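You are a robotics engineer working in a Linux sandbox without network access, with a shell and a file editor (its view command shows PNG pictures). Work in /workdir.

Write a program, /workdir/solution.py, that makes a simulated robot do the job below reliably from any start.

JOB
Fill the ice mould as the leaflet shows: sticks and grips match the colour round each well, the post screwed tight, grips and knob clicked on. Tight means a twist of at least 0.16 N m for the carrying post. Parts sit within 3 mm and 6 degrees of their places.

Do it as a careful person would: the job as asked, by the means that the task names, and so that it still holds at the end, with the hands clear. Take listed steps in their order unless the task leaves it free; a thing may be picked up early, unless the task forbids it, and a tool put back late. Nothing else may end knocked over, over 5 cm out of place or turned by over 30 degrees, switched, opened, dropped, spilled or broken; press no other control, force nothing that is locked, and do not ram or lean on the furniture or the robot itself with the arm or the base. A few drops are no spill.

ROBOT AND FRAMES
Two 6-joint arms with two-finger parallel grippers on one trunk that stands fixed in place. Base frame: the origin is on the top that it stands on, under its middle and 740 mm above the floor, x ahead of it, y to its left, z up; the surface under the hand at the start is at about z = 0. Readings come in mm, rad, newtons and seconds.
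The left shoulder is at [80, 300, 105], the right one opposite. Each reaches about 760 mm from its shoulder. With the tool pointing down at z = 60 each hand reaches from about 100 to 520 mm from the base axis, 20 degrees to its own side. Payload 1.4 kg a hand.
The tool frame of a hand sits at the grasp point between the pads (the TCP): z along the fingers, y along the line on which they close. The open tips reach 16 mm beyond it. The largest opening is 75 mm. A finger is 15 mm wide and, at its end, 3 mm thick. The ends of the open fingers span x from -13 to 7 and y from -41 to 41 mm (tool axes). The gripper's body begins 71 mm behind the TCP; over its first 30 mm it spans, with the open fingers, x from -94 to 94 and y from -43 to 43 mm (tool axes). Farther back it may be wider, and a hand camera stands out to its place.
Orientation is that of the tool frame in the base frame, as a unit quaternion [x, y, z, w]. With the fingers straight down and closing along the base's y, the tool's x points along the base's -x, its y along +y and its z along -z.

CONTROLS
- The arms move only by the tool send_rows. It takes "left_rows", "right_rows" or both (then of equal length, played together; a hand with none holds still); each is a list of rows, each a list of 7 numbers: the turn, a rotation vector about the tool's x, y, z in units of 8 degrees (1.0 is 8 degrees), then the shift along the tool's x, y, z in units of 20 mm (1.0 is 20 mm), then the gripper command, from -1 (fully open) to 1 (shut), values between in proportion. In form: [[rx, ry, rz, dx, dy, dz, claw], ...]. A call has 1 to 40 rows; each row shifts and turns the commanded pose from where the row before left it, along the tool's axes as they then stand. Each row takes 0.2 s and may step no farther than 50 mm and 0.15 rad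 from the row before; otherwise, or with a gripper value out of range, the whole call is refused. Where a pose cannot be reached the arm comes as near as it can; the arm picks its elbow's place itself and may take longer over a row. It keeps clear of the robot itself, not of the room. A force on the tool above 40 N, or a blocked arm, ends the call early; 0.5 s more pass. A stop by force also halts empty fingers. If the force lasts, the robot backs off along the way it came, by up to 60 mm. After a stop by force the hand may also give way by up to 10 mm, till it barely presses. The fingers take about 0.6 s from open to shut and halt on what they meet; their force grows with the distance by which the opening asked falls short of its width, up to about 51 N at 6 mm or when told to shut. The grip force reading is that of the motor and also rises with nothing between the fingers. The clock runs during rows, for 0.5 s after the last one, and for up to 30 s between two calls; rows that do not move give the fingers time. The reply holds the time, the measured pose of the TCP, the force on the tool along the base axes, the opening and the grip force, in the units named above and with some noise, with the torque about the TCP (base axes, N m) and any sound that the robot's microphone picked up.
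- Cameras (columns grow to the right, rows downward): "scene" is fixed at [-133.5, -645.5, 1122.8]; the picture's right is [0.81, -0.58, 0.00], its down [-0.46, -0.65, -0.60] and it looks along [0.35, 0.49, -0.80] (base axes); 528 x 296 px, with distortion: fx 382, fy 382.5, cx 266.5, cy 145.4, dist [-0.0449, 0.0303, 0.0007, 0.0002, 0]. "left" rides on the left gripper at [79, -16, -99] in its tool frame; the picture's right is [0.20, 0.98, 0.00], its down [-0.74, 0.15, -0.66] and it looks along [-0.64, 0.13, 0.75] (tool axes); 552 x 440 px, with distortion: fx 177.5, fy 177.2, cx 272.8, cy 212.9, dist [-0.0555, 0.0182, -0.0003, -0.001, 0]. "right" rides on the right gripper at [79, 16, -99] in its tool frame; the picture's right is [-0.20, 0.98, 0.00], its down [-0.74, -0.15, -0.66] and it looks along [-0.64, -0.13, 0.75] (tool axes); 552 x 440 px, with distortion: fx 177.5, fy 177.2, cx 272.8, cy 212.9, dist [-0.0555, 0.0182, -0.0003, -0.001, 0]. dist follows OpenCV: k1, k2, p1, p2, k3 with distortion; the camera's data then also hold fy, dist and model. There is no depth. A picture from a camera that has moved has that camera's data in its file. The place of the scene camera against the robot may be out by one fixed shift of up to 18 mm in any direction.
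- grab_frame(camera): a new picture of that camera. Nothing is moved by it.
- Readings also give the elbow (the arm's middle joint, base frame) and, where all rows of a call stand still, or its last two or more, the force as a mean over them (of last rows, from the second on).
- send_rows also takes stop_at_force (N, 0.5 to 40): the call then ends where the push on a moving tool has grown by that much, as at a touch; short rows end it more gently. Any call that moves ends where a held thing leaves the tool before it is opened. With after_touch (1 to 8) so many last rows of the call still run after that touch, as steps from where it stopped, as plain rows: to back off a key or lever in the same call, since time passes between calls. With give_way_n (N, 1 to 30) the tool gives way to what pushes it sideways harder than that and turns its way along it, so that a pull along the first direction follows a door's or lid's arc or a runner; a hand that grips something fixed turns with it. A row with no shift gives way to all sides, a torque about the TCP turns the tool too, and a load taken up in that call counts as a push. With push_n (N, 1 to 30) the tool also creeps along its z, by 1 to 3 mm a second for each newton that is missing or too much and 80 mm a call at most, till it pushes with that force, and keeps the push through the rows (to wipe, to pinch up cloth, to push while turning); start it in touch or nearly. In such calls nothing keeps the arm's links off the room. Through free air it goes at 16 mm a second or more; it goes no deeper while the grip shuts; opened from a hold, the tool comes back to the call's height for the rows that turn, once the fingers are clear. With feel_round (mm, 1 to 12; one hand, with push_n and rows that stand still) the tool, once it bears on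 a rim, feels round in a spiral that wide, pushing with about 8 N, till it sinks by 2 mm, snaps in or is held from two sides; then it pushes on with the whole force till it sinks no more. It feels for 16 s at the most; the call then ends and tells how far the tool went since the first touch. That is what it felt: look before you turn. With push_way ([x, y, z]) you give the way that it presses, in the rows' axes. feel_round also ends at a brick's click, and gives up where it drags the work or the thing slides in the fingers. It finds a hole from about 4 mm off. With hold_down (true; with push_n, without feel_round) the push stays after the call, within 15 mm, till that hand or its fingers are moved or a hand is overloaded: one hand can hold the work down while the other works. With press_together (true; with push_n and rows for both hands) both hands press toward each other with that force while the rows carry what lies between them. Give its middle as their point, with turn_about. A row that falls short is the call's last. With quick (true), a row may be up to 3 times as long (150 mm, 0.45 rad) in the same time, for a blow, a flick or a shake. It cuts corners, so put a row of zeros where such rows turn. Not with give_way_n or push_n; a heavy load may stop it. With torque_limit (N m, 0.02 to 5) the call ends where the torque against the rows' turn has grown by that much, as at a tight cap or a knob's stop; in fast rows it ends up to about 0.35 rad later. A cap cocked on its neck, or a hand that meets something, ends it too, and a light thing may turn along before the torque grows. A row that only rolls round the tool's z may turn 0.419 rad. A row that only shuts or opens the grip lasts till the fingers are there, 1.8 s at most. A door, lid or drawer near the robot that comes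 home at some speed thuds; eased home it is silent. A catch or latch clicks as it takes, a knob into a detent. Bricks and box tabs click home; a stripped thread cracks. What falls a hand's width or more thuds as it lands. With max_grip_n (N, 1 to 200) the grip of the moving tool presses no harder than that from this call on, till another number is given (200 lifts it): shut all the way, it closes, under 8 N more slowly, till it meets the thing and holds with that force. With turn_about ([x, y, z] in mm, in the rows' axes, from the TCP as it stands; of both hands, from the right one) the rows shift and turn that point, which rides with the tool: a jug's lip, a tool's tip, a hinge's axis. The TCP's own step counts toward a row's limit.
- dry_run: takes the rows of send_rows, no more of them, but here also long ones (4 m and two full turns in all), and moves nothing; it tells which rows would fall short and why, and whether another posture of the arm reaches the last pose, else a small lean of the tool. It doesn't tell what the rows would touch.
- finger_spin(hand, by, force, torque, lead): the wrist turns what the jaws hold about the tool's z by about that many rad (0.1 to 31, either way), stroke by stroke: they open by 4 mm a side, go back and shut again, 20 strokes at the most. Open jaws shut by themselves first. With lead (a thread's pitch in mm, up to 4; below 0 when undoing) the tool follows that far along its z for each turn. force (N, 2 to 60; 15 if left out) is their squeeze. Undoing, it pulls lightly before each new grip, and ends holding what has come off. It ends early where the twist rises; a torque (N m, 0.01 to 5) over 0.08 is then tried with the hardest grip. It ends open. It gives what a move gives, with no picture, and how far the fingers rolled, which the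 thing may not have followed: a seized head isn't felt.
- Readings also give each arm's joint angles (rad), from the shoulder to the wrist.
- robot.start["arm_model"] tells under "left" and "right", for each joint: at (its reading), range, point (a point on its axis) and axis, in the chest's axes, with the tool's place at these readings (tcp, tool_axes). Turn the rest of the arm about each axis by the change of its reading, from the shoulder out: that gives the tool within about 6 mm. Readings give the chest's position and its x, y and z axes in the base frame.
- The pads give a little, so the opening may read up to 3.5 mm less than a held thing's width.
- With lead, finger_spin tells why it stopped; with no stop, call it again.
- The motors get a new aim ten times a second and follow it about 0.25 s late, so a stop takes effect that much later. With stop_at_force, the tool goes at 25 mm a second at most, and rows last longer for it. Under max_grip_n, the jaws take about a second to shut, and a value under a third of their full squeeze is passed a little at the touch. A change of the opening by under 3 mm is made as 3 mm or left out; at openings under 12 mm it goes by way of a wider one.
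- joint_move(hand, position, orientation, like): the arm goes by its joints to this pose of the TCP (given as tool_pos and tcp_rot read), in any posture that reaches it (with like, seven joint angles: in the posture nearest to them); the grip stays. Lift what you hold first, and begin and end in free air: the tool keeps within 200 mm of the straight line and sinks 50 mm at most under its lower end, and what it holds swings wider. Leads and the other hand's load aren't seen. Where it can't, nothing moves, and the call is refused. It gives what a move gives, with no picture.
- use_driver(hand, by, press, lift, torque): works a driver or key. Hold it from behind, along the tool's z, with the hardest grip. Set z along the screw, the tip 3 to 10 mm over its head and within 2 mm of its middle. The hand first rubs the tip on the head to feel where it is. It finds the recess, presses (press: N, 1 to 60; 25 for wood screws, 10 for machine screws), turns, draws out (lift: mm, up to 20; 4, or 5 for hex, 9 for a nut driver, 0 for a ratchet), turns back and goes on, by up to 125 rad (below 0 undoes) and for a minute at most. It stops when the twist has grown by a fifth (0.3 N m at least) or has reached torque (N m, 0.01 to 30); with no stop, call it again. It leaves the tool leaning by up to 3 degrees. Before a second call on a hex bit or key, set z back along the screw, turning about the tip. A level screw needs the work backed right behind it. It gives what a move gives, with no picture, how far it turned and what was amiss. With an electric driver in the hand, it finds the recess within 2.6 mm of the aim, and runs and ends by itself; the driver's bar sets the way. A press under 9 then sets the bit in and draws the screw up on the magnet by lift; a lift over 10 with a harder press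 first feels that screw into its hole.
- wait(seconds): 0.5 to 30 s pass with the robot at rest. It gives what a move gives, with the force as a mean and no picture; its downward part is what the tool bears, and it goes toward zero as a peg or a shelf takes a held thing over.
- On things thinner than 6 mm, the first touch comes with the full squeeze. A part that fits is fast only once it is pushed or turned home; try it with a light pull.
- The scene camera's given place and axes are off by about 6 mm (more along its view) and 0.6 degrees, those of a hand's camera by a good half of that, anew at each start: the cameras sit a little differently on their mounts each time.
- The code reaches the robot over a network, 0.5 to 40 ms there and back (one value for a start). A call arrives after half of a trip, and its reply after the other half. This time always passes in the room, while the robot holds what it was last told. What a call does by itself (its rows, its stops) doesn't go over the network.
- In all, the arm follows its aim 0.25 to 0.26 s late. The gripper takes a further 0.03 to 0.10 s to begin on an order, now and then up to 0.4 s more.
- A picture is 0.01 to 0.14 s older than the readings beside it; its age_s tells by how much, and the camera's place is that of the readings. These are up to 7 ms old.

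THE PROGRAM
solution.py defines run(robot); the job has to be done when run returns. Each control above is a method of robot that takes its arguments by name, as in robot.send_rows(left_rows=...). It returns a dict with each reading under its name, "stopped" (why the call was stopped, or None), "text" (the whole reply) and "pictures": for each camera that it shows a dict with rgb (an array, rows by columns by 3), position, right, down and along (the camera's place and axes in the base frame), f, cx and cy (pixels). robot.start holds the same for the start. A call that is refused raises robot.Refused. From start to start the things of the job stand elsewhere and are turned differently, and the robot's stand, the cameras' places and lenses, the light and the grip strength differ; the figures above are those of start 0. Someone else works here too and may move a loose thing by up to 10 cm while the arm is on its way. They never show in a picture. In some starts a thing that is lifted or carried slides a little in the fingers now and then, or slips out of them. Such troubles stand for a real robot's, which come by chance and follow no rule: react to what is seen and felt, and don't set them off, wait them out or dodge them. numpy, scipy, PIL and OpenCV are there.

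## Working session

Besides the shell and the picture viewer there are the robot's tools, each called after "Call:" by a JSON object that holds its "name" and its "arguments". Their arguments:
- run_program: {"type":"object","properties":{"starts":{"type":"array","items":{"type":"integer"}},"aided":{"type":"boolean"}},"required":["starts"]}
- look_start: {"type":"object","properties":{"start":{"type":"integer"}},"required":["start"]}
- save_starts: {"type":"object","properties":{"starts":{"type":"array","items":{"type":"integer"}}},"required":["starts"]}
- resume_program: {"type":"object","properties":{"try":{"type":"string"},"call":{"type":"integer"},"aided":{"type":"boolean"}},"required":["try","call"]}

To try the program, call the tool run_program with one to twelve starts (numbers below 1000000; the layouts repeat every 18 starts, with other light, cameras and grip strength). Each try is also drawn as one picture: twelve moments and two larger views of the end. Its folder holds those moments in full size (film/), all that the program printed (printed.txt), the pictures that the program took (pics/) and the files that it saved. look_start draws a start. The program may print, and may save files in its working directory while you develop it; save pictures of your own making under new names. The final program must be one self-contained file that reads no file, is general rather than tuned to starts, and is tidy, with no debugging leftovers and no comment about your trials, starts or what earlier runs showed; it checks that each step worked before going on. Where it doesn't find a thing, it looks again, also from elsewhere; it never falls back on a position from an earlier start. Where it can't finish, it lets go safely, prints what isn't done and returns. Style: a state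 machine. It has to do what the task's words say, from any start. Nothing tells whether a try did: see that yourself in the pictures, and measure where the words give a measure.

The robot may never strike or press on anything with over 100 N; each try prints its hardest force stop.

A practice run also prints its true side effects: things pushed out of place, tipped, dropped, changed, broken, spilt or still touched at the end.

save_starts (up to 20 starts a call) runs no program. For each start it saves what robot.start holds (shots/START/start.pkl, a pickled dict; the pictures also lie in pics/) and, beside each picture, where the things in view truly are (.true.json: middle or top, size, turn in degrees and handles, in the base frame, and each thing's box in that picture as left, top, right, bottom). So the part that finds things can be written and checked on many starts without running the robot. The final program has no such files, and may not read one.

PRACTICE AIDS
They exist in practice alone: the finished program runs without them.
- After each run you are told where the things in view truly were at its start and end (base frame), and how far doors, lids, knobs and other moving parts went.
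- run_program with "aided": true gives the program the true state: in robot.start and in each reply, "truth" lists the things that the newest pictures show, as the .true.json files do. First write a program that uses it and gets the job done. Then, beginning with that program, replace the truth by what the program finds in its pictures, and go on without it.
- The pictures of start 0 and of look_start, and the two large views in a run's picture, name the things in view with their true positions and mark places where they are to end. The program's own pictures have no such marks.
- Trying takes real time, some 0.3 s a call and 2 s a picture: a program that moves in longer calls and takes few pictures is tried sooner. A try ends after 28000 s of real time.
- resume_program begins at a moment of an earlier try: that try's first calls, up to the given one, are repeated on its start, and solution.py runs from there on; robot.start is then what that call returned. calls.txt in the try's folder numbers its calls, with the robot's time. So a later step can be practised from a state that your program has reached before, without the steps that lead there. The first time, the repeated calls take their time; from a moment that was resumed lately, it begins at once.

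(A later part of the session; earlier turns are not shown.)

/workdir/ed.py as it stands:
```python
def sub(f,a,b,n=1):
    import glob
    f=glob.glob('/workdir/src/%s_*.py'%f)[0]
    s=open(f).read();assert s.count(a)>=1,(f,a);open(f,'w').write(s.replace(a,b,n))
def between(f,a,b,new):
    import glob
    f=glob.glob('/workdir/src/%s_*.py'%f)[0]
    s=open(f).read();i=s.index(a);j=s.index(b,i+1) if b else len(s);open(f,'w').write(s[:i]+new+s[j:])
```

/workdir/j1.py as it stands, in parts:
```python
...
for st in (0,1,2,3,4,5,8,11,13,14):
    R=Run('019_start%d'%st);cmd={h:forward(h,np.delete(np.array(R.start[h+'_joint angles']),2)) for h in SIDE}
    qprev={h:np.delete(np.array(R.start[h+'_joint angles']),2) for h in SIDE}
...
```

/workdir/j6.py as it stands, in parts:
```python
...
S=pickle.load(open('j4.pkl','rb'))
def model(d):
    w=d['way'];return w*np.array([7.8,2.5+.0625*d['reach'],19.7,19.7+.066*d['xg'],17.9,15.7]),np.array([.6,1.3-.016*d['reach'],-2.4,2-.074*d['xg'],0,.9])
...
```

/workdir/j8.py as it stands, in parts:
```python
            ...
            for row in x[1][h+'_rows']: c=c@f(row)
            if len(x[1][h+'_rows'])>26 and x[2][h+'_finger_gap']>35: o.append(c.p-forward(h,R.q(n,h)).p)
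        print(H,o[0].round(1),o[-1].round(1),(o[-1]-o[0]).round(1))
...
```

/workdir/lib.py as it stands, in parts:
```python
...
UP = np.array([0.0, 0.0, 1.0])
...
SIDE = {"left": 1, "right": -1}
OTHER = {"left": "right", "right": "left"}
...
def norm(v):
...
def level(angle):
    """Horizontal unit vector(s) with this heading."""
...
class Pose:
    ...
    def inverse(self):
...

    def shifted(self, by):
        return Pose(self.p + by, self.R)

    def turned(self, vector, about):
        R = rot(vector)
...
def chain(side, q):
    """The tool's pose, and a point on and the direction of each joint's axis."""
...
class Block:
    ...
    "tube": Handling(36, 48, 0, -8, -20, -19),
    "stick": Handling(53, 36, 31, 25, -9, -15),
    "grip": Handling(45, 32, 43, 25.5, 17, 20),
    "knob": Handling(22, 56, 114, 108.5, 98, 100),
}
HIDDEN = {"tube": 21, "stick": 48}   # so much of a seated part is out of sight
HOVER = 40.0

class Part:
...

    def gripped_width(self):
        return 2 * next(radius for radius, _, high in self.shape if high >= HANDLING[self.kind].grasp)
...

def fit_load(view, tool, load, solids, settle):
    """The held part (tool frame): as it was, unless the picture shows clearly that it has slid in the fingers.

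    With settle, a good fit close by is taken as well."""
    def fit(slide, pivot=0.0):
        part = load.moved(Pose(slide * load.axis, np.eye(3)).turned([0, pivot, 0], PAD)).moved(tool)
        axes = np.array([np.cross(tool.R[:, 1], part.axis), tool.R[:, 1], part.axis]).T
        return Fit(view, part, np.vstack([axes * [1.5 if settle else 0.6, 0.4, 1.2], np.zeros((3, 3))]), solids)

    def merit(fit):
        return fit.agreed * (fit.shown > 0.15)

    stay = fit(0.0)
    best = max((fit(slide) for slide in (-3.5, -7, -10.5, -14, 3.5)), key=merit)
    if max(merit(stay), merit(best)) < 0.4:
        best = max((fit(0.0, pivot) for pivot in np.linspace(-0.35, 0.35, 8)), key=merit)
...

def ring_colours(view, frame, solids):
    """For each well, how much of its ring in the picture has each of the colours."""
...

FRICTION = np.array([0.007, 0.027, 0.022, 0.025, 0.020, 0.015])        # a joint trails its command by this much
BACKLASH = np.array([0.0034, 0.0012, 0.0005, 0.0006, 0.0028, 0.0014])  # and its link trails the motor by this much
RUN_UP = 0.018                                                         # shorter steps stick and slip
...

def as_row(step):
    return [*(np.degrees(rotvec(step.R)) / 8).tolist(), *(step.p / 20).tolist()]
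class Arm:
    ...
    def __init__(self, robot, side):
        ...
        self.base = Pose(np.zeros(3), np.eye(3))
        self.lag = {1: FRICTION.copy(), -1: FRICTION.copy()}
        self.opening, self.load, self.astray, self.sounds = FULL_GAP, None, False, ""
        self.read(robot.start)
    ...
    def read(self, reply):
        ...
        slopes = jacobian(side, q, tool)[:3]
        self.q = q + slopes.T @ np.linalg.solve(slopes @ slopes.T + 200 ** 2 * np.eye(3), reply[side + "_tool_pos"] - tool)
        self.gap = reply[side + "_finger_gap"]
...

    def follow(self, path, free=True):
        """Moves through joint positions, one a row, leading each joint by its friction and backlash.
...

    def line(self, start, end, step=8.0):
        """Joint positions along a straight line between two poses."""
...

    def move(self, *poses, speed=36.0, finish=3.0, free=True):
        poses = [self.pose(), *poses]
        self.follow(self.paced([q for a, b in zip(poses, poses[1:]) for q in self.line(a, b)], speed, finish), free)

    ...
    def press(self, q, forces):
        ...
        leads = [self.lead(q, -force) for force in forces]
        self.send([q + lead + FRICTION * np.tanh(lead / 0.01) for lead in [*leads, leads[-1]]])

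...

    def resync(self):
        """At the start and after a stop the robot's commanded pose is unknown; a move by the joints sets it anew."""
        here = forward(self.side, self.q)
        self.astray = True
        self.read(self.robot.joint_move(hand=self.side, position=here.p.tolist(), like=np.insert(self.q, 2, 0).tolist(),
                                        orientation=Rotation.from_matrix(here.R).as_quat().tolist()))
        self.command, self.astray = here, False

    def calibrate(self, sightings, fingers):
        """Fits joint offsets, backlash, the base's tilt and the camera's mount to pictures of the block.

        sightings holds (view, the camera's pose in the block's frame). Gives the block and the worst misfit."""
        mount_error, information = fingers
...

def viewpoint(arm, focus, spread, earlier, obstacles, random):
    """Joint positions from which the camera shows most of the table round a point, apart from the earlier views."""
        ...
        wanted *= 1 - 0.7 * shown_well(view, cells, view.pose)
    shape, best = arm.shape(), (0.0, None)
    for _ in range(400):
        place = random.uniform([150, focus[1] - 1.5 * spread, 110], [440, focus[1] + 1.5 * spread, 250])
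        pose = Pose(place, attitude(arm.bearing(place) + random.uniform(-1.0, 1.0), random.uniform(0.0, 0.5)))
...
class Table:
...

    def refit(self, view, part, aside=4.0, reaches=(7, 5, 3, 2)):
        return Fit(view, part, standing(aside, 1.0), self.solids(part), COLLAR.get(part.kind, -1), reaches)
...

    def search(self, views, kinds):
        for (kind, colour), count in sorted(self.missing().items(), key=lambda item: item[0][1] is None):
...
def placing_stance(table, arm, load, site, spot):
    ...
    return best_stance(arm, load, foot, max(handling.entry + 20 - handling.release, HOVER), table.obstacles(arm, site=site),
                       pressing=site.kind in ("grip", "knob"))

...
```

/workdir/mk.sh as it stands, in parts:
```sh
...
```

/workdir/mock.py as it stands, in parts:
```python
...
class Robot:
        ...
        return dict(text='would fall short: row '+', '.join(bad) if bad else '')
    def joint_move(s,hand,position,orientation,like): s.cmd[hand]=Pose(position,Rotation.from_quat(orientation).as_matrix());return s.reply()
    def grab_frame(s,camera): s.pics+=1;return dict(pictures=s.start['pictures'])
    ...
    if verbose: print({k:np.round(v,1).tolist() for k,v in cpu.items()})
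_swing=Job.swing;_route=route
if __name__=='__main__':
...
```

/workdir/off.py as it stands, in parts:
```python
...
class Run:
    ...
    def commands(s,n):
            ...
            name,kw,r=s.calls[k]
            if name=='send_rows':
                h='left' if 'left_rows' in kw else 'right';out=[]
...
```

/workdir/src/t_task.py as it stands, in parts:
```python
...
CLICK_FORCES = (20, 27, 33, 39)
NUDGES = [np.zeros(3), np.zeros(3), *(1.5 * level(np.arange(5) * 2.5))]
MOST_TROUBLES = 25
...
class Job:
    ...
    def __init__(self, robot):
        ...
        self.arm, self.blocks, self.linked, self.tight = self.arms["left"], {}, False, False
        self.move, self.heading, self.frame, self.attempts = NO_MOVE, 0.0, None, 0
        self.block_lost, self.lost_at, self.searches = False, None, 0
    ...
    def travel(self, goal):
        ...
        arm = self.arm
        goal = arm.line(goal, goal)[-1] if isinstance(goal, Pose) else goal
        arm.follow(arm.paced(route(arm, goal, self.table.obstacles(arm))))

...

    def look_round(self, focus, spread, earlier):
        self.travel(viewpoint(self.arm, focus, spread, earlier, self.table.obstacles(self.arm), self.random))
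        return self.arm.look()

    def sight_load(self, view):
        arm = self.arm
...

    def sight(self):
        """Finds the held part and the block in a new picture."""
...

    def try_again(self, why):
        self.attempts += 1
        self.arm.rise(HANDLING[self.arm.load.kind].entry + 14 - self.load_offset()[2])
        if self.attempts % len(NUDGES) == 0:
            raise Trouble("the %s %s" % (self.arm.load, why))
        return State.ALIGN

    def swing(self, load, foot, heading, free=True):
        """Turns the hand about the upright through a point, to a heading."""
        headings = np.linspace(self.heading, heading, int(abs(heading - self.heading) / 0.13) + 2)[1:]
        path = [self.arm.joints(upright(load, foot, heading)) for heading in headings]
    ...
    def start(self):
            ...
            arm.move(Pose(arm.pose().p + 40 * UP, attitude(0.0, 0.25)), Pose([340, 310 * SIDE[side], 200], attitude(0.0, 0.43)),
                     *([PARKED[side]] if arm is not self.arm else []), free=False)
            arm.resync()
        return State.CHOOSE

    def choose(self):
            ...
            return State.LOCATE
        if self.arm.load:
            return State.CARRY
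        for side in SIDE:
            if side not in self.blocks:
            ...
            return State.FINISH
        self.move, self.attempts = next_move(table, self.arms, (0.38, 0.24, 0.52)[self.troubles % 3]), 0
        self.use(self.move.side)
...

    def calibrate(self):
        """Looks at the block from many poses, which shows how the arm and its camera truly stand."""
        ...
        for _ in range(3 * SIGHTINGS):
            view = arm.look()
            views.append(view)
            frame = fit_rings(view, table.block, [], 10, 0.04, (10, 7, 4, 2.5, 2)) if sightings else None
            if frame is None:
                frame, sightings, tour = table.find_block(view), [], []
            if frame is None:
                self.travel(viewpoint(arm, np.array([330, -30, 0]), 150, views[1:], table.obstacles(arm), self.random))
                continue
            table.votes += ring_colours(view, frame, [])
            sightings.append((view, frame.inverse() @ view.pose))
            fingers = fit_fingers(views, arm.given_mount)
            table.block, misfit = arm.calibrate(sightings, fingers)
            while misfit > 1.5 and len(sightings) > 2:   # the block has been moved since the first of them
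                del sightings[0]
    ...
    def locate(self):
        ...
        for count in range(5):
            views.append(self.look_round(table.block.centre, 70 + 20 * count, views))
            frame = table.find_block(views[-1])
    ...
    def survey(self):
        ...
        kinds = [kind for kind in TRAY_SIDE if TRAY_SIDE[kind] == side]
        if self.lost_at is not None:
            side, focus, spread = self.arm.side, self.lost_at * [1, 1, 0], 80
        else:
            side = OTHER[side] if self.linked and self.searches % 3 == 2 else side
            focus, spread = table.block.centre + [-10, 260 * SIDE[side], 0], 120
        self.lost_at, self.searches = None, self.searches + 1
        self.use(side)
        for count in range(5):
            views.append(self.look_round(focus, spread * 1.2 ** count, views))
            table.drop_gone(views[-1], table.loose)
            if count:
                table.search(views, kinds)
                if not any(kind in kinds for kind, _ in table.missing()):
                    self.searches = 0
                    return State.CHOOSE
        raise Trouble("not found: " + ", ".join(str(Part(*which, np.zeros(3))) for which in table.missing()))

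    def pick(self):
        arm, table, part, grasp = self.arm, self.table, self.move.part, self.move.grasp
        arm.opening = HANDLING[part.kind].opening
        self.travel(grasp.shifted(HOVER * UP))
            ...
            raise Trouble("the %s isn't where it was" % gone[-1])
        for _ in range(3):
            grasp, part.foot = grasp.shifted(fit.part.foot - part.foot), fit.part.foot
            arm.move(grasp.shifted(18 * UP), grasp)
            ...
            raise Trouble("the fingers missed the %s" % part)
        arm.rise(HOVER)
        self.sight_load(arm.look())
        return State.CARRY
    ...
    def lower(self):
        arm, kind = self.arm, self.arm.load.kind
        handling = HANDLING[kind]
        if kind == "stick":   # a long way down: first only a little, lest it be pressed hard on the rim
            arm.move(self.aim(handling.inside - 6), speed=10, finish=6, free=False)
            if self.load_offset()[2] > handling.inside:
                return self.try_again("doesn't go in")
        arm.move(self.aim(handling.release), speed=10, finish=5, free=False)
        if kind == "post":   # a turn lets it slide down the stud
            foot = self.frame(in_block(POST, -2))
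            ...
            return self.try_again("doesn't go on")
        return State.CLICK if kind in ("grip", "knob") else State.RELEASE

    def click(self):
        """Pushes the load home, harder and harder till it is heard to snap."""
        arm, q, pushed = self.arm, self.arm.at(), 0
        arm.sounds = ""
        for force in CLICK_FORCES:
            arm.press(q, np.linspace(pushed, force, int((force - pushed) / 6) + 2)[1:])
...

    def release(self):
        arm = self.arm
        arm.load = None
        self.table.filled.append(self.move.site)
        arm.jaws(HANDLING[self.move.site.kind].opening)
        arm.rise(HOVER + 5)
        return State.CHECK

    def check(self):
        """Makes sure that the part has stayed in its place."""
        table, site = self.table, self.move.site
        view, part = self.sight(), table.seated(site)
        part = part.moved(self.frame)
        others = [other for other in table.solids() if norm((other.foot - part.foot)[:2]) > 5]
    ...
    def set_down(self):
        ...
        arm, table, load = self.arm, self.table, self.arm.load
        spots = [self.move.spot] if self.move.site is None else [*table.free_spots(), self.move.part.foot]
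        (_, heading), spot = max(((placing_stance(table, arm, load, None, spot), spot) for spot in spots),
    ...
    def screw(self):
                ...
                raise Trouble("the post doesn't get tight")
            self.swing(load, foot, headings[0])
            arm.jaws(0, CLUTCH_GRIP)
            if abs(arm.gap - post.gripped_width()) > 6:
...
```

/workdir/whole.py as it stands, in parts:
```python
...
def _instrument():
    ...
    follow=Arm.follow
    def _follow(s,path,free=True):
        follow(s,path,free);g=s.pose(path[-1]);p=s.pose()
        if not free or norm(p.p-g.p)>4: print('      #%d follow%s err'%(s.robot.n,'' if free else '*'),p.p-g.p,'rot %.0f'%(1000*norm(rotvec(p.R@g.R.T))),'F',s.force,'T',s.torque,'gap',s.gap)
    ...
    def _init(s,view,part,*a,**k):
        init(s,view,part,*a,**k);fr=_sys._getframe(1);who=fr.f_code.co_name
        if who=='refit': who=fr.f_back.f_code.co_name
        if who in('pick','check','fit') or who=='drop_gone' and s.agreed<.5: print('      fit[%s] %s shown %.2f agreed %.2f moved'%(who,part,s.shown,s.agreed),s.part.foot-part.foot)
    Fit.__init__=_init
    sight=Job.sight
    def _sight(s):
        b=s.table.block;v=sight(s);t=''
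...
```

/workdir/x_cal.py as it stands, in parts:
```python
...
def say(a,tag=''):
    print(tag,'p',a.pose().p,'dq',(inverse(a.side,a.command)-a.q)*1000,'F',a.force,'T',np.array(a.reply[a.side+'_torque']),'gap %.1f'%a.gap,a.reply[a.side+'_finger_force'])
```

```bash
cd /workdir && export OMP_NUM_THREADS=1 && python3 - <<'E'
from off import *
for s in (0,1,3,4,5,13):
    R=Run('019_start%d'%s)
    for n,c in R.calls.items():
        if c[0]=='joint_move':
            h=c[1]['hand'];m=max(k for k in range(n) if k in R.calls and R.calls[k][0] in('send_rows','joint_move'));a=R.calls[m][2];b=c[2]
            print(s,n,h,'dt %.2f'%(b['time']-a['time']),np.subtract(b[h+'_tool_pos'],a[h+'_tool_pos']),np.round(1000*(R.q(n,h)-R.q(m,h))),b[h+'_finger_gap'],a[h+'_finger_gap'],b[h+'_finger_force'],[l for l in b['text'].split('\n') if not l.startswith(('left','right','chest','time'))])
E
```

```text
0 2 left dt 0.70 [ 0.  -0.2 -0.3] [2. 2. 0. 0. 1. 2.] 75.0 75.0 0.0 []
0 4 right dt 0.70 [0.4 0.4 0.2] [ 0. -2.  0.  0. -2.  2.] 75.0 75.0 0.0 []
1 2 left dt 0.70 [-0.2 -0.3 -0.3] [1. 0. 0. 2. 0. 2.] 75.1 75.1 0.1 []
1 4 right dt 0.70 [0.5 0.3 0. ] [ 0.  0.  2.  0. -2.  0.] 75.1 75.1 0.1 []
1 69 right dt 0.80 [-0.3  0.4  0.1] [ 0. -1.  2.  2.  0.  0.] 26.9 26.9 0.1 []
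3 2 left dt 0.70 [ 0.1  0.  -0.3] [1. 2. 0. 0. 2. 1.] 75.0 75.0 0.0 []
3 4 right dt 0.70 [ 0.4  0.1 -0.1] [2. 0. 2. 0. 0. 0.] 75.0 75.0 0.0 []
4 2 left dt 0.70 [ 0.3 -0.1 -0.3] [ 0.  2.  2. -1.  2.  0.] 74.9 74.9 0.0 []
4 4 right dt 0.80 [ 0.4  0.3 -0.1] [ 0.  0.  0.  0. -2.  0.] 74.9 74.9 0.1 []
4 55 right dt 0.70 [-0.5  0.2  0.1] [ 0. -2.  0.  0.  0.  0.] 0.0 0.0 42.3 []
4 260 left dt 0.80 [ 3.  -1.   1.8] [  0.   1.  -5. -11.   3.   2.] 32.0 32.0 56.3 []
5 2 left dt 0.70 [-0.1 -0.1  0.2] [ 2.  1. -1.  2.  1.  0.] 74.9 74.9 0.0 []
5 4 right dt 0.70 [ 0.6 -0.6  0.5] [-2.  2. -1.  0. -2.  0.] 74.9 74.9 0.0 []
5 134 right dt 0.70 [-0.6 -0.2  0.5] [ 2. -1.  0.  2.  0.  2.] 43.9 43.9 0.1 []
13 2 left dt 0.70 [-0.1 -0.3 -0.2] [ 0.  0. -2.  0.  1.  0.] 75.0 75.0 0.0 []
13 4 right dt 0.70 [0.4 0.3 0. ] [0. 0. 0. 0. 0. 2.] 75.0 75.0 0.1 []
13 406 right dt 0.80 [ 0.5 -0.8  0.5] [-2. -2.  0.  0.  4. -2.] 15.9 15.9 54.3 []
13 705 right dt 0.70 [-0.9 -0.1  0. ] [ 0.  0.  1.  2. -2.  1.] 39.9 39.9 54.4 ['stops so far: 1']
```

```bash
cd /workdir && export OMP_NUM_THREADS=1 && sed -e "s/^def model/S=[d for d in S if not (d['h']=='right' and d['n']>66 and d['st']!=1) and not (d['st']==4 and d['n']>100)]\ndef model/" j6.py > j9.py && python3 j9.py | head -30
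```

```text
none [1.19 1.23 0.72]
scale [1.07 1.22 0.66]
scale+bias [1.04 1.2  0.69]
scale+walk bias [1.02 1.21 0.7 ]
0.05 base [0.99 1.18 0.67] [0.99 1.18 0.64]
0.05 tool [1.02 1.18 0.69] [1.02 1.18 0.65]
0.1 base [0.97 1.18 0.67] [0.98 1.19 0.66]
0.1 tool [1.01 1.18 0.7 ] [1.01 1.19 0.66]
0.2 base [0.95 1.19 0.7 ] [0.97 1.2  0.7 ]
0.2 tool [1.01 1.19 0.72] [1.   1.2  0.69]
0.4 base [0.97 1.23 0.77] [0.98 1.24 0.78]
0.4 tool [1.02 1.23 0.77] [1.   1.25 0.75]
(0, 'left') [ 0.1   0.05 -0.06 -0.17  0.13  0.1  -1.11  0.55 -0.47 -0.98 -0.45 -1.17 -0.23  0.52  0.09]
(0, 'right') [-0.02  0.01 -0.01  0.06 -0.01 -0.13 -1.56  0.15 -0.88 -0.99 -1.45  0.22  0.07  0.09 -0.33]
(1, 'left') [ 0.   -0.   -0.11  0.02 -0.13 -0.18 -1.15  0.67 -0.43  0.38  0.53  1.4  -0.51 -0.38  0.74]
(1, 'right') [ 0.13  0.04 -0.1  -0.06  0.01 -0.02  0.06 -0.96 -0.34  0.35  0.64  0.26  0.43  0.56 -0.27]
(2, 'left') [ 0.09 -0.03  0.02  0.04 -0.05  0.06 -1.25  0.74 -0.22  1.04  0.21 -0.84 -1.2   0.33 -0.21]
(2, 'right') [-0.06  0.05 -0.08 -0.1   0.05 -0.06 -0.17  0.31 -0.74 -0.89 -0.21  0.24  0.63  0.05 -0.29]
(3, 'left') [-0.02  0.08  0.03 -0.   -0.02 -0.04 -0.67 -1.4   1.09 -0.14 -0.71  0.37  0.54 -0.23 -0.09]
(3, 'right') [ 0.12 -0.03 -0.14  0.02  0.03 -0.15  0.75 -0.14 -0.81  0.01  0.98  0.42  0.6   0.22  0.51]
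(4, 'left') [-0.01 -0.04 -0.01 -0.08  0.01 -0.04  0.26  0.07  1.13  0.16  1.01  1.55 -0.07 -0.14 -0.2 ]
(4, 'right') [-0.04  0.01  0.02 -0.02  0.07 -0.23  0.02 -0.08  0.6  -0.97  0.35 -0.64  0.27 -0.22 -0.09]
(5, 'left') [-0.11 -0.03  0.02  0.11  0.03 -0.19 -1.51  0.76 -0.7  -0.84  0.16 -0.13  1.57 -2.21  1.03]
(5, 'right') [-0.03  0.04  0.04 -0.1   0.05 -0.09 -0.06 -0.97 -0.26 -1.35 -0.96 -0.06  0.23  0.04 -0.24]
(8, 'left') [ 0.01  0.02  0.04  0.13 -0.09  0.07 -1.22 -0.18 -0.37 -0.51  0.09 -0.63 -1.36 -0.66 -0.1 ]
(8, 'right') [-0.04  0.02 -0.04  0.05 -0.07 -0.17 -0.79  0.77 -1.67  1.24 -0.66 -0.1   0.31  0.1   0.23]
(11, 'left') [-0.05  0.02 -0.02  0.08 -0.03 -0.14 -0.14  0.72 -0.29 -0.4   0.12 -0.54  0.38  0.2  -0.01]
(11, 'right') [-0.03  0.04 -0.03 -0.12 -0.09  0.05 -0.4  -0.38 -2.12 -0.59  0.16  0.86  0.38  0.25  0.18]
(13, 'left') [-0.02 -0.   -0.03 -0.14  0.02 -0.13 -1.45  0.42  0.3  -1.12 -1.02 -1.43 -0.56 -0.13 -1.58]
(13, 'right') [-0.04  0.06  0.02  0.    0.09  0.05 -0.97 -1.68  0.2  -0.84  0.48 -1.49 -0.2   0.2  -0.54]
```

```bash
cd /workdir && export OMP_NUM_THREADS=1 && python3 - <<'E'
from ed import *
# ---- in-hand fit
between('c','def fit_load(','def ring_colours(','''def fit_load(view, tool, load, solids, settle):
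    """The held part (tool frame): as it was, unless the picture shows clearly that it has slid in the fingers.

    With settle, a good fit close by is taken as well."""
    part = load.moved(tool)
    axes = np.array([np.cross(tool.R[:, 1], part.axis), tool.R[:, 1], part.axis]).T
    spread = np.vstack([axes * [1.3 if settle else 0.6, 0.4, 1.2], np.zeros((3, 3))])
    stay, *slid = (Fit(view, part.shifted(slide * part.axis), spread, solids) for slide in (0, -3.5, -7, -10.5, -14, 3.5))
    best = max(slid, key=lambda fit: fit.agreed * (fit.shown > 0.15))
    if best.shown > 0.15 and best.agreed > max(0.6, stay.agreed + 0.1):
        return best.part.moved(tool.inverse())
    return stay.part.moved(tool.inverse()) if settle and stay.agreed > 0.62 else load


''')
sub('c','''    def gripped_width(self):''','''    def shifted(self, by):
        return Part(self.kind, self.colour, self.foot + by, self.axis)

    def gripped_width(self):''')
sub('c','"stick": Handling(53, 36, 31, 25, -9, -15),','"stick": Handling(53, 36, 31, 25, -4, -15),')
sub('c','"grip": Handling(45, 32, 43, 25.5, 17, 20),','"grip": Handling(45, 32, 43, 28, 17, 20),')
sub('c','"knob": Handling(22, 56, 114, 108.5, 98, 100),','"knob": Handling(22, 56, 114, 110, 98, 100),')

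# ---- friction
between('e','FRICTION = ','BACKLASH = ','')
sub('e','BACKLASH = np.array([0.0034, 0.0012, 0.0005, 0.0006, 0.0028, 0.0014])  # and its link trails the motor by this much',
 'BACKLASH = np.array([0.0034, 0.0012, 0.0005, 0.0006, 0.0028, 0.0014])  # a link trails its motor by this much')
sub('e','''def as_row(step):''','''def lag(side, q, ways):
    """How far each joint trails its command when it runs one way (1, -1) or none: its friction grows with its load."""
    tool, points, axes = chain(side, q)
    outward = np.cross(axes[1], UP)
    reach, overhang = (tool.p - points[1]) @ outward, (tool([-44, 0, -110]) - points[3]) @ outward
    friction = np.array([7.8, 2.5 + 0.0625 * reach, 19.7, 19.7 + 0.066 * abs(overhang), 17.9, 15.7])
    return (ways * friction + [0.6, 1.3 - 0.016 * reach, -2.4, 2 - 0.074 * overhang, 0, 0.9]) / 1000


def as_row(step):''')
sub('e','''        self.lag = {1: FRICTION.copy(), -1: FRICTION.copy()}
''','''        self.trim = np.zeros((3, 6))   # added to the lag, for each way that a joint may run
''')
between('e','    def follow(self, path, free=True):','    def line(self','''    def follow(self, path, free=True, push=0.0):
        """Moves through joint positions, one a row, leading each joint by its friction and backlash.

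        A move through free air also trims the lead for the next ones. With push, it ends by bearing down so hard."""
        path, start = np.array(path), self.q
        ways = self.ways(path)
        motors = path + self.backlash * np.where(ways == 0, self.play, ways)
        lift = WEIGHTS.get(self.load.kind, 0.0) if self.load else 0.0
        commands = [q + lag(self.side, q, way) + self.trim[way, range(6)] + self.lead(q, lift) for q, way in zip(motors, ways)]
        self.send([*commands, *(commands[-1] + self.lead(motors[-1], -force) for force in np.arange(push, -0.1, -4)[::-1])])
        if free and abs(motors[-1] - self.q).max() > 0.08:
            self.astray = True
            raise Trouble("the %s arm didn't get to its place" % self.side)
        trail, play = np.vstack([start, motors]), self.play.copy()
        for j, way in enumerate(ways[-1]):
            other = np.flatnonzero(ways[:, j] == -way) if way else []
            turn = other[-1] + 1 if len(other) else 0
            run = self.q[j] - trail[turn, j]
            play[j] = np.clip((-way if turn else play[j]) + run / self.backlash[j], -1, 1)
            if free and min(way * run, way * (motors[-1, j] - trail[turn, j])) > 0.012:
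                self.trim[way, j] = np.clip(self.trim[way, j] + 0.4 * (motors[-1, j] - self.q[j]), -0.01, 0.01)
        self.play = play

''')
sub('e','''    def move(self, *poses, speed=36.0, finish=3.0, free=True):
        poses = [self.pose(), *poses]
        self.follow(self.paced([q for a, b in zip(poses, poses[1:]) for q in self.line(a, b)], speed, finish), free)''',
'''    def move(self, *poses, speed=36.0, finish=3.0, free=True, push=0.0):
        poses = [self.pose(), *poses]
        self.follow(self.paced([q for a, b in zip(poses, poses[1:]) for q in self.line(a, b)], speed, finish), free, push)''')
sub('e','q + lead + FRICTION * np.tanh(lead / 0.01) for','q + lead + lag(self.side, q, np.tanh(lead / 0.01)) for')
between('e','    def resync(self):','    def calibrate(self','''    def resync(self):
        """The robot's commanded pose drifts, and is unknown after a stop; a move by the joints sets it anew."""
        here = forward(self.side, self.q)
        try:
            self.read(self.robot.joint_move(hand=self.side, position=here.p.tolist(), like=np.insert(self.q, 2, 0).tolist(),
                                            orientation=Rotation.from_matrix(here.R).as_quat().tolist()))
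            self.command, self.astray, self.trim = here, False, np.zeros((3, 6))
        except self.robot.Refused:
            if self.astray:
                raise

''')
E
grep -n "FRICTION" src/* mock.py; grep -n "astray" src/t_task.py
```

```text
mock.py:42:            s.q[h]=np.clip(s.q[h],c-FRICTION,c+FRICTION);s.gap[h]=(1-r[6])*37.5 or s.width
403:        astray = arm.astray
404:        if astray:
407:        if astray:
426:        if self.arm.astray or self.arm.opening == 0:
```

```bash
cd /workdir && export OMP_NUM_THREADS=1 && python3 - <<'E'
from ed import *
between('g','    def refit(self, view','    def search(self','''    def refit(self, view, part, aside=4.0, reaches=(7, 5, 3, 2), start=0.0):
        return Fit(view, part.shifted(start), standing(aside, 1.0), self.solids(part), COLLAR.get(part.kind, -1), reaches)

    def seek(self, view, part):
        """The part's fit at its known place, or else a good one close by."""
        fit = self.refit(view, part)
        if fit.agreed < 0.5 and fit.shown > 0.4:
            starts = np.vstack([10 * k * level(np.arange(6 * k) * np.pi / (3 * k)) for k in (1, 2)])
            near = max((self.refit(view, part, start=start) for start in starts), key=lambda fit: fit.agreed * (fit.shown > 0.5))
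            fit = near if near.shown > 0.5 and near.agreed > 0.68 else fit
        return fit

    def review(self, view, parts):
        """Corrects the places of parts that the picture shows well; forgets those that are gone, and gives them."""
        gone = []
        for part in (part for part in parts if steep(view, part.foot)):
            fit = self.seek(view, part)
            if fit.shown > 0.7 and fit.agreed < 0.3:
                gone.append(part)
            elif fit.shown > 0.7 and fit.agreed > 0.68 and norm(fit.part.foot - part.foot) > 6:
                part.foot = fit.part.foot
        self.loose = [part for part in self.loose if part not in gone]
        return gone

''')
between('f','def viewpoint(','    shape, best = arm.shape(), (0.0, None)','''def viewpoint(arm, foci, spread, earlier, obstacles, random):
    """Joint positions from which the camera shows most of the table round some points, apart from the earlier views."""
    x, y = np.meshgrid(np.arange(110, 540, 30.0), np.arange(-600, 560, 30.0))
    cells, foci = np.stack([x, y, np.full_like(x, TRAY_TOP)], -1).reshape(-1, 3), np.array(foci)
    wanted = np.exp(-(norm((cells[:, None] - foci)[..., :2]).min(1) / spread) ** 2 / 2)
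    for view in earlier:
        wanted *= 1 - 0.8 * shown_well(view, cells, view.pose)
''')
sub('f','random.uniform([150, focus[1] - 1.5 * spread, 110], [440, focus[1] + 1.5 * spread, 250])','random.uniform([130, foci[:, 1].min() - 1.5 * spread, 110], [440, foci[:, 1].max() + 1.5 * spread, 250])')
sub('t','''        goal = arm.line(goal, goal)[-1] if isinstance(goal, Pose) else goal
''','''        arm.resync()
        goal = arm.line(goal, goal)[-1] if isinstance(goal, Pose) else goal
''')
sub('t','''    def look_round(self, focus, spread, earlier):
        self.travel(viewpoint(self.arm, focus,''','''    def look_round(self, foci, spread, earlier):
        self.travel(viewpoint(self.arm, foci,''')
sub('t','viewpoint(arm, np.array([330, -30, 0]), 150','viewpoint(arm, [[330, -30, 0]], 150')
sub('t','self.look_round(table.block.centre, 70','self.look_round([table.block.centre], 70')
between('t','    def sight_load(self','    def sight(self','''    def sight_load(self, view, settle=False):
        arm = self.arm
        if not arm.holds():
            raise Trouble("the %s has left the fingers" % arm.load)
        arm.load = fit_load(view, arm.pose(), arm.load, self.table.solids(), settle)

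''')
between('t','    def try_again(self','    def swing(self','''    def try_again(self, why):
        """Lifts the load for another attempt; after several it is put down and taken anew."""
        load, self.attempts = self.arm.load, self.attempts + 1
        self.arm.rise(HANDLING[load.kind].entry + 14 - self.load_offset()[2])
        if self.attempts % len(NUDGES) == 0:
            self.regrip = load.kind != "post"
            raise Trouble("the %s %s" % (load, why))
        return State.ALIGN

''')
sub('t','''        if self.arm.load:
            return State.CARRY
        for side''','''        if self.arm.load:
            return State.SET_DOWN if self.regrip else State.CARRY
        for side''')
sub('t','self.move, self.heading, self.frame, self.attempts = NO_MOVE, 0.0, None, 0','self.move, self.heading, self.frame, self.attempts, self.regrip = NO_MOVE, 0.0, None, 0, False')
sub('t','''self.move, self.attempts = next_move(table, self.arms, (0.38, 0.24, 0.52)[self.troubles % 3]), 0''','''self.move, self.attempts, self.regrip = next_move(table, self.arms, (0.38, 0.24, 0.52)[self.troubles % 3]), 0, False''')
sub('t','NUDGES = [np.zeros(3), np.zeros(3), *(1.5 * level(np.arange(5) * 2.5))]','NUDGES = [np.zeros(3), np.zeros(3), *(1.5 * level(np.arange(4) * np.pi / 2))]')
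between('t','        if self.lost_at is not None:','    def pick(self','''        if self.lost_at is not None:
            side, foci, spread = self.arm.side, [self.lost_at], 80
        else:
            side = OTHER[side] if self.linked and self.searches % 3 == 2 else side
            foci, spread = [table.block.centre + [-10, 260 * SIDE[side], 0]], 120
        self.lost_at, self.searches = None, self.searches + 1
        self.use(side)
        for count in range(5):
            views.append(self.look_round(foci, spread, views))
            table.review(views[-1], table.loose)
            if count:
                table.search(views, kinds)
                if not any(kind in kinds for kind, _ in table.missing()):
                    self.searches = 0
                    return State.CHOOSE
                found = [part.foot for part in table.loose if part.kind in kinds]
                foci, spread = (found, 60) if found and count < 3 and spread != 80 else (foci, 1.3 * spread)
        raise Trouble("not found: " + ", ".join(str(Part(kind, colour, UP)) for kind, colour in table.missing() if kind in kinds))

''')
between('t','        view = arm.look()\n        fit = table.refit(view, part)','        for _ in range(3):\n            grasp, part.foot','''        view = arm.look()
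        fit = table.seek(view, part)
        gone = table.review(view, [other for other in table.loose if 0 < norm(other.foot - part.foot) < 150])
        if fit.agreed < 0.45:
            table.loose.remove(part)
            gone.append(part)
        if gone:
            self.lost_at = gone[-1].foot
            raise Trouble("the %s isn't where it was" % gone[-1])
        if norm(fit.part.foot - part.foot) > 9:
            part.foot = fit.part.foot
            raise Trouble("the %s stands a little aside" % part)
''')
sub('t','''        arm.rise(HOVER)
        self.sight_load(arm.look())''','''        arm.rise(HOVER)
        self.sight_load(arm.look(), settle=True)''')
sub('t','''            arm.move(self.aim(handling.inside - 6), speed=10''','''            arm.move(self.aim(handling.inside - 8), speed=10''')
sub('t','''        arm.move(self.aim(handling.release), speed=10, finish=5, free=False)
''','''        arm.move(self.aim(handling.release), speed=10, finish=5, free=False, push=8.0 * (kind in CLICKING))
''')
sub('t','return State.CLICK if kind in ("grip", "knob") else State.RELEASE','return State.CLICK if kind in CLICKING else State.RELEASE')
sub('g','pressing=site.kind in ("grip", "knob"))','pressing=site.kind in CLICKING)')
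sub('c','HOVER = 40.0','CLICKING = ("grip", "knob")\nHOVER = 40.0')
sub('t','''        arm, q, pushed = self.arm, self.arm.at(), 0
        arm.sounds = ""
''','''        arm, q, pushed = self.arm, self.arm.at(), 8
''')
sub('t','''        handling = HANDLING[kind]
        if kind == "stick":''','''        handling, arm.sounds = HANDLING[kind], ""
        if kind == "stick":''')
between('t','    def release(self):','    def check(self','''    def release(self):
        arm, opening = self.arm, HANDLING[self.move.site.kind].opening
        arm.load = None
        self.table.filled.append(self.move.site)
        arm.jaws(opening)
        if arm.gap < opening - 5:   # the fingers are caught in what is underneath and would take it along
            arm.jaws(0)
            arm.rise(12)
            arm.jaws(opening)
        arm.rise(HOVER + 5)
        return State.CHECK

''')
sub('t','spots = [self.move.spot] if self.move.site is None else [*table.free_spots(), self.move.part.foot]','spots = [self.move.spot] if self.move.site is None else table.free_spots() or [self.move.part.foot]')
sub('t','''            self.swing(load, foot, headings[0])
            arm.jaws(0, CLUTCH_GRIP)''','''            arm.resync()
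            self.swing(load, foot, headings[0])
            arm.jaws(0, CLUTCH_GRIP)''')
sub('t','''        astray = arm.astray
        if astray:
            arm.command = forward(arm.side, arm.q)
        arm.rise(45)
        if astray:
            arm.resync()
''','''        if arm.astray:
            arm.command = forward(arm.side, arm.q)
        arm.rise(45)
''')
sub('t','''free=False)
            arm.resync()
        return State.CHOOSE''','''free=False)
        return State.CHOOSE''')
sub('z',"def _follow(s,path,free=True):\n        follow(s,path,free);","def _follow(s,path,free=True,push=0.):\n        follow(s,path,free,push);")
sub('z',"""        if who=='refit': who=fr.f_back.f_code.co_name
        if who in('pick','check','fit') or who=='drop_gone' and s.agreed<.5: print""","""        while who in('refit','seek'): fr=fr.f_back;who=fr.f_code.co_name
        if who in('pick','check') or who=='review' and s.agreed<.5 and s.shown>.5: print""")
sub('z',"    sight=Job.sight\n","""    global fit_load
    fl=fit_load
    def fit_load(v,tool,load,so,settle):
        r=fl(v,tool,load,so,settle);d=r.foot-load.foot
        if norm(d)>0: print('      load moved along %.1f across %.1f y %.1f'%(d@load.axis,d@np.cross([0,1,0],load.axis),d[1]))
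        return r
    sight=Job.sight
""")
E
sed -i 's/s.q\[h\]=np.clip(s.q\[h\],c-FRICTION,c+FRICTION)/s.q[h]=np.clip(s.q[h],c-lag(h,c,1),c-lag(h,c,-1))/; s/S\[.fit_load.\]=lambda v,t,l:l/S["fit_load"]=lambda v,t,l,*a:l/; s/s.cmd\[hand\]=Pose(position/s.t+=.7;s.cmd[hand]=Pose(position/' mock.py
./mk.sh dev && sed -n '/def recover/,/def finish/p;/def start/,/def choose/p' src/t_task.py && time python3 mock.py 1 8 2>&1 | tail
```

```text
    def start(self):
        for side, arm in self.arms.items():
            arm.move(Pose(arm.pose().p + 40 * UP, attitude(0.0, 0.25)), Pose([340, 310 * SIDE[side], 200], attitude(0.0, 0.43)),
                     *([PARKED[side]] if arm is not self.arm else []), free=False)
        return State.CHOOSE

    def choose(self):
    def recover(self):
        """Gets the hand free and up after any trouble."""
        arm = self.arm
        if arm.load and not arm.holds():
            self.lost_at, arm.load = arm.pose().p, None
        if not arm.load and arm.opening == 0 and arm.gap > 5:
            arm.jaws(min(arm.gap + 16, FULL_GAP))
        if arm.astray:
            arm.command = forward(arm.side, arm.q)
        arm.rise(45)
        if not arm.load and arm.opening == 0:
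            arm.jaws(40)
        return State.CHOOSE

    def finish(self):
Not done: the green grip isn't on; the purple grip isn't on; the orange grip isn't on; the knob isn't on
1 (0, 0) sim 808 cpu 12 calls 341 pics 223 dry 264 margins {'FINISHgrip': 2.0} minvis [(97, 'stick', 5), (100, 'grip', 0)] 
    poRNone:18/21 tuL5:16/13 tuL4:17/13 tuL0:11/1 tuL3:16/25 tuL1:17/25 tuL2:18/25 stL5:18/21 stL4:18/21 stL0:18/21 stL3:18/21 stL1:18/21 stL2:18/21 grR0:17/17 grR1:17/21 grR1:18/13 grR5:17/9 grR2:18/13 grR2:16/29 grR2:16/25
   TROUBLE LOWER the orange grip doesn't go on
   TROUBLE LOWER the orange grip doesn't go on
   TROUBLE LOWER the orange grip doesn't go on
   TROUBLE LOWER the orange grip doesn't go on
Not done: the green grip isn't on; the purple grip isn't on; the orange grip isn't on; the knob isn't on
8 (0, 0) sim 821 cpu 11 calls 354 pics 230 dry 23 margins {} minvis [(95, 'stick', 5), (95, 'grip', 0)] 
    poRNone:18/21 tuR5:17/13 tuR4:17/25 tuL0:11/37 tuL3:16/33 tuL1:17/25 tuL2:18/25 stR5:18/21 stL4:11/45 stL0:17/33 stL3:17/29 stL1:18/21 stL2:18/21 grR0:17/21 grR5:17/21 grR1:17/21 grR4:17/21 grR4:18/13 grR4:16/29 grR4:17/21
real	0m24.146s
user	0m23.252s
sys	0m0.526s
```

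```bash
cd /workdir && export OMP_NUM_THREADS=1 && sed -i 's/^_swing=Job.swing;/_fo=Arm.follow;Arm.follow=lambda s,p,free=True,push=0:_fo(s,p,free)\n_swing=Job.swing;/' mock.py && (time python3 mock.py 1 8 6 7 9 10 > m1.txt 2>&1 &  python3 mock.py 12 15 16 17 14 2 > m2.txt 2>&1; wait; cat m1.txt m2.txt) 2>&1 | cut -c1-330; python3 s1.py '019_start0' '019_start2' '019_start3' '019_start4' '019_start5' '019_start8' '019_start11' '019_start13' '019_start14' 2>&1 | cut -c1-250
```

```text
real	0m52.978s
user	0m50.751s
sys	0m0.992s
   BODY left [151.87 281.22  88.01] -1
   BODY left [151.87 281.22  88.01] -1
The mould is filled.
1 (0, 0) sim 665 cpu 9 calls 253 pics 151 dry 197 margins {} minvis [(97, 'stick', 5), (101, 'stick', 5)] 
    poRNone:18/21 tuL5:16/13 tuL4:17/13 tuL0:11/1 tuL3:16/25 tuL1:17/25 tuL2:18/25 stL5:18/21 stL4:18/21 stL0:18/21 stL3:18/21 stL1:18/21 stL2:18/21 grR0:17/17 grR1:17/21 grR5:16/9 grR2:17/21 grR4:17/21 grR3:17/21 knRNone:17/21
The mould is filled.
8 (0, 0) sim 661 cpu 8 calls 260 pics 152 dry 11 margins {} minvis [(95, 'stick', 5), (95, 'grip', 0)] 
    poRNone:18/21 tuR5:17/13 tuR4:17/25 tuL0:11/37 tuL3:16/33 tuL1:17/25 tuL2:18/25 stR5:18/21 stL4:11/45 stL0:17/33 stL3:17/29 stL1:18/21 stL2:18/21 grR0:17/21 grR5:17/21 grR1:17/21 grR4:17/21 grR2:17/21 grR3:17/21 knRNone:17/21
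The mould is filled.
6 (0, 0) sim 651 cpu 9 calls 265 pics 151 dry 21 margins {'CARRYtube': 0.8, 'CARRYstick': 0.8} minvis [(87, 'grip', 0), (90, 'grip', 0)] 
    poRNone:18/21 tuL5:17/13 tuL4:17/13 tuL0:16/13 tuL3:16/25 tuL1:17/25 tuL2:18/25 stL5:18/21 stL4:18/21 stL0:18/21 stL3:18/21 stL1:18/21 stL2:18/21 grR0:16/21 grR1:17/21 grR5:17/21 grR2:17/21 grR4:17/21 grR3:17/21 knRNone:16/25
The mould is filled.
7 (0, 0) sim 648 cpu 8 calls 257 pics 151 dry 23 margins {} minvis [(88, 'stick', 5), (91, 'grip', 0)] 
    poRNone:18/21 tuR5:16/13 tuL4:8/45 tuL0:16/33 tuL3:16/29 tuL1:17/25 tuL2:18/25 stL5:14/41 stL4:14/37 stL0:18/21 stL3:18/21 stL1:18/21 stL2:18/21 grR0:17/21 grR1:17/21 grR5:17/21 grR2:17/21 grR4:17/21 grR3:17/21 knRNone:17/21
The mould is filled.
9 (0, 0) sim 646 cpu 8 calls 253 pics 151 dry 39 margins {} minvis [(89, 'grip', 0), (92, 'grip', 0)] 
    poRNone:18/21 tuL5:15/13 tuL4:15/13 tuL0:16/13 tuL3:16/25 tuL1:17/25 tuL2:18/25 stL5:18/21 stL4:18/21 stL0:18/21 stL3:18/21 stL1:18/21 stL2:18/21 grR0:17/21 grR1:17/21 grR5:17/21 grR2:17/21 grR4:17/21 grR3:17/21 knRNone:17/21
The mould is filled.
10 (0, 0) sim 655 cpu 9 calls 261 pics 151 dry 44 margins {} minvis [(86, 'stick', 5), (91, 'stick', 5)] 
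    poRNone:18/21 tuL5:17/13 tuL4:17/13 tuL0:16/13 tuL3:17/25 tuL1:17/25 tuL2:18/25 stL5:18/21 stL4:18/21 stL0:18/21 stL3:18/21 stL1:18/21 stL2:18/21 grR0:17/21 grR1:17/21 grR5:17/21 grR2:17/21 grR4:17/21 grR3:17/21 knRNone:17/21
The mould is filled.
12 (0, 0) sim 663 cpu 9 calls 261 pics 151 dry 42 margins {'PICKtube': 1.0} minvis [(93, 'stick', 5), (95, 'grip', 0)] 
    poRNone:18/21 tuL5:17/13 tuL4:17/13 tuL0:16/13 tuL3:16/25 tuL1:17/25 tuL2:18/25 stL5:18/21 stL4:18/21 stL0:18/21 stL3:18/21 stL1:18/21 stL2:18/21 grR0:17/21 grR1:17/21 grR5:17/21 grR2:17/21 grR4:17/21 grR3:17/21 knRNone:17/21
The mould is filled.
15 (0, 0) sim 648 cpu 8 calls 253 pics 151 dry 47 margins {'CARRYstick': 0.7} minvis [(95, 'grip', 0), (98, 'stick', 5)] 
    poRNone:18/21 tuL5:17/13 tuL4:17/13 tuL0:16/13 tuL3:16/25 tuL1:17/25 tuL2:18/25 stL5:18/21 stL4:18/21 stL0:18/21 stL3:18/21 stL1:18/21 stL2:18/21 grR0:17/21 grR1:17/21 grR5:17/21 grR2:17/21 grR4:17/21 grR3:17/21 knRNone:16/25
The mould is filled.
16 (0, 0) sim 657 cpu 9 calls 265 pics 151 dry 22 margins {'CARRYtube': 1.2} minvis [(91, 'stick', 5), (93, 'grip', 0)] 
    poRNone:18/21 tuL5:14/17 tuL4:15/13 tuL0:15/13 tuL3:17/25 tuL1:17/25 tuL2:18/25 stL5:18/25 stL4:18/21 stL0:18/21 stL3:18/21 stL1:18/21 stL2:18/21 grR0:16/25 grR1:16/25 grR5:17/21 grR2:17/21 grR4:17/21 grR3:17/21 knRNone:16/25
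The mould is filled.
17 (0, 0) sim 648 cpu 7 calls 261 pics 151 dry 24 margins {} minvis [(97, 'grip', 0), (99, 'stick', 5)] 
    poRNone:18/21 tuL5:17/13 tuL4:17/13 tuL0:16/13 tuL3:16/25 tuL1:17/25 tuL2:18/25 stL5:18/21 stL4:18/21 stL0:18/21 stL3:18/21 stL1:18/21 stL2:18/21 grR0:17/21 grR1:17/21 grR5:17/21 grR2:17/21 grR4:17/21 grR3:17/21 knRNone:16/21
The mould is filled.
14 (0, 0) sim 661 cpu 9 calls 255 pics 151 dry 12 margins {} minvis [(95, 'stick', 4), (95, 'grip', 0)] 
    poRNone:18/21 tuR5:17/13 tuR4:17/25 tuL0:13/45 tuL3:16/33 tuL1:17/25 tuL2:18/25 stR5:18/21 stL4:9/45 stL0:17/33 stL3:16/29 stL1:18/21 stL2:18/21 grR0:17/21 grR5:17/21 grR1:17/21 grR4:17/21 grR2:17/21 grR3:17/21 knRNone:17/21
The mould is filled.
2 (0, 0) sim 671 cpu 11 calls 253 pics 151 dry 88 margins {'PICKstick': 0.8} minvis [(98, 'grip', 0), (102, 'stick', 4)] 
    poRNone:18/21 tuR4:17/25 tuL5:7/41 tuL3:15/33 tuL0:16/29 tuL2:17/25 tuL1:18/25 stL4:14/45 stL5:15/33 stL3:17/21 stL0:18/21 stL2:18/21 stL1:18/21 grR0:16/17 grR1:17/21 grR5:17/21 grR2:17/21 grR4:17/21 grR3:17/21 knRNone:17/21
019_start0 left 2/2 views, miss 0, err [2.7 3.6] | right 3/3 views, miss 0, err [94.4 96. ] | left 2/4 views, miss 0, err [11.] | left 5/5 views, miss 2, err [] | left 2/2 views, miss 0, err [ 6.5 18. ] | left 5/5 views, miss 1, err [9.5] | left 5/5 
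019_start2 left 2/2 views, miss 0, err [3.1 3.7] | right 2/2 views, miss 0, err [94.7 97.6] | left 4/4 views, miss 0, err [121.2] | left 5/5 views, miss 2, err [] | left 5/5 views, miss 2, err [] | left 5/5 views, miss 0, err [ 33.6 264.7] | left 2/3
019_start3 left 2/2 views, miss 0, err [2.8 5.2] | right 2/2 views, miss 0, err [97.1 97.9]
019_start4 left 2/2 views, miss 0, err [2.4 3.2] | right 2/2 views, miss 0, err [94.7 99.5] | right 2/2 views, miss 0, err [2.6]
019_start5 left 2/2 views, miss 0, err [3.4 4.1] | right 2/2 views, miss 0, err [95.9 96.2]
019_start8 left 2/2 views, miss 0, err [ 3.5 28.2] | right 2/2 views, miss 0, err [95.9 98.2] | left 2/2 views, miss 0, err [4.9]
019_start11 left 2/2 views, miss 0, err [1.6 2.3] | right 2/2 views, miss 0, err [96.  96.7]
019_start13 left 3/3 views, miss 0, err [4.2 4.7] | right 2/2 views, miss 0, err [93.8 94.1] | left 2/2 views, miss 0, err [1.3]
019_start14 left 2/2 views, miss 0, err [1.8 2.8] | right 2/2 views, miss 0, err [92.5 95. ]
```

```bash
cd /workdir && ./mk.sh dev '_CFG["stop"]=lambda j,s:j.robot.t>1000 or j.troubles>6'
```

```text
(no output)
```

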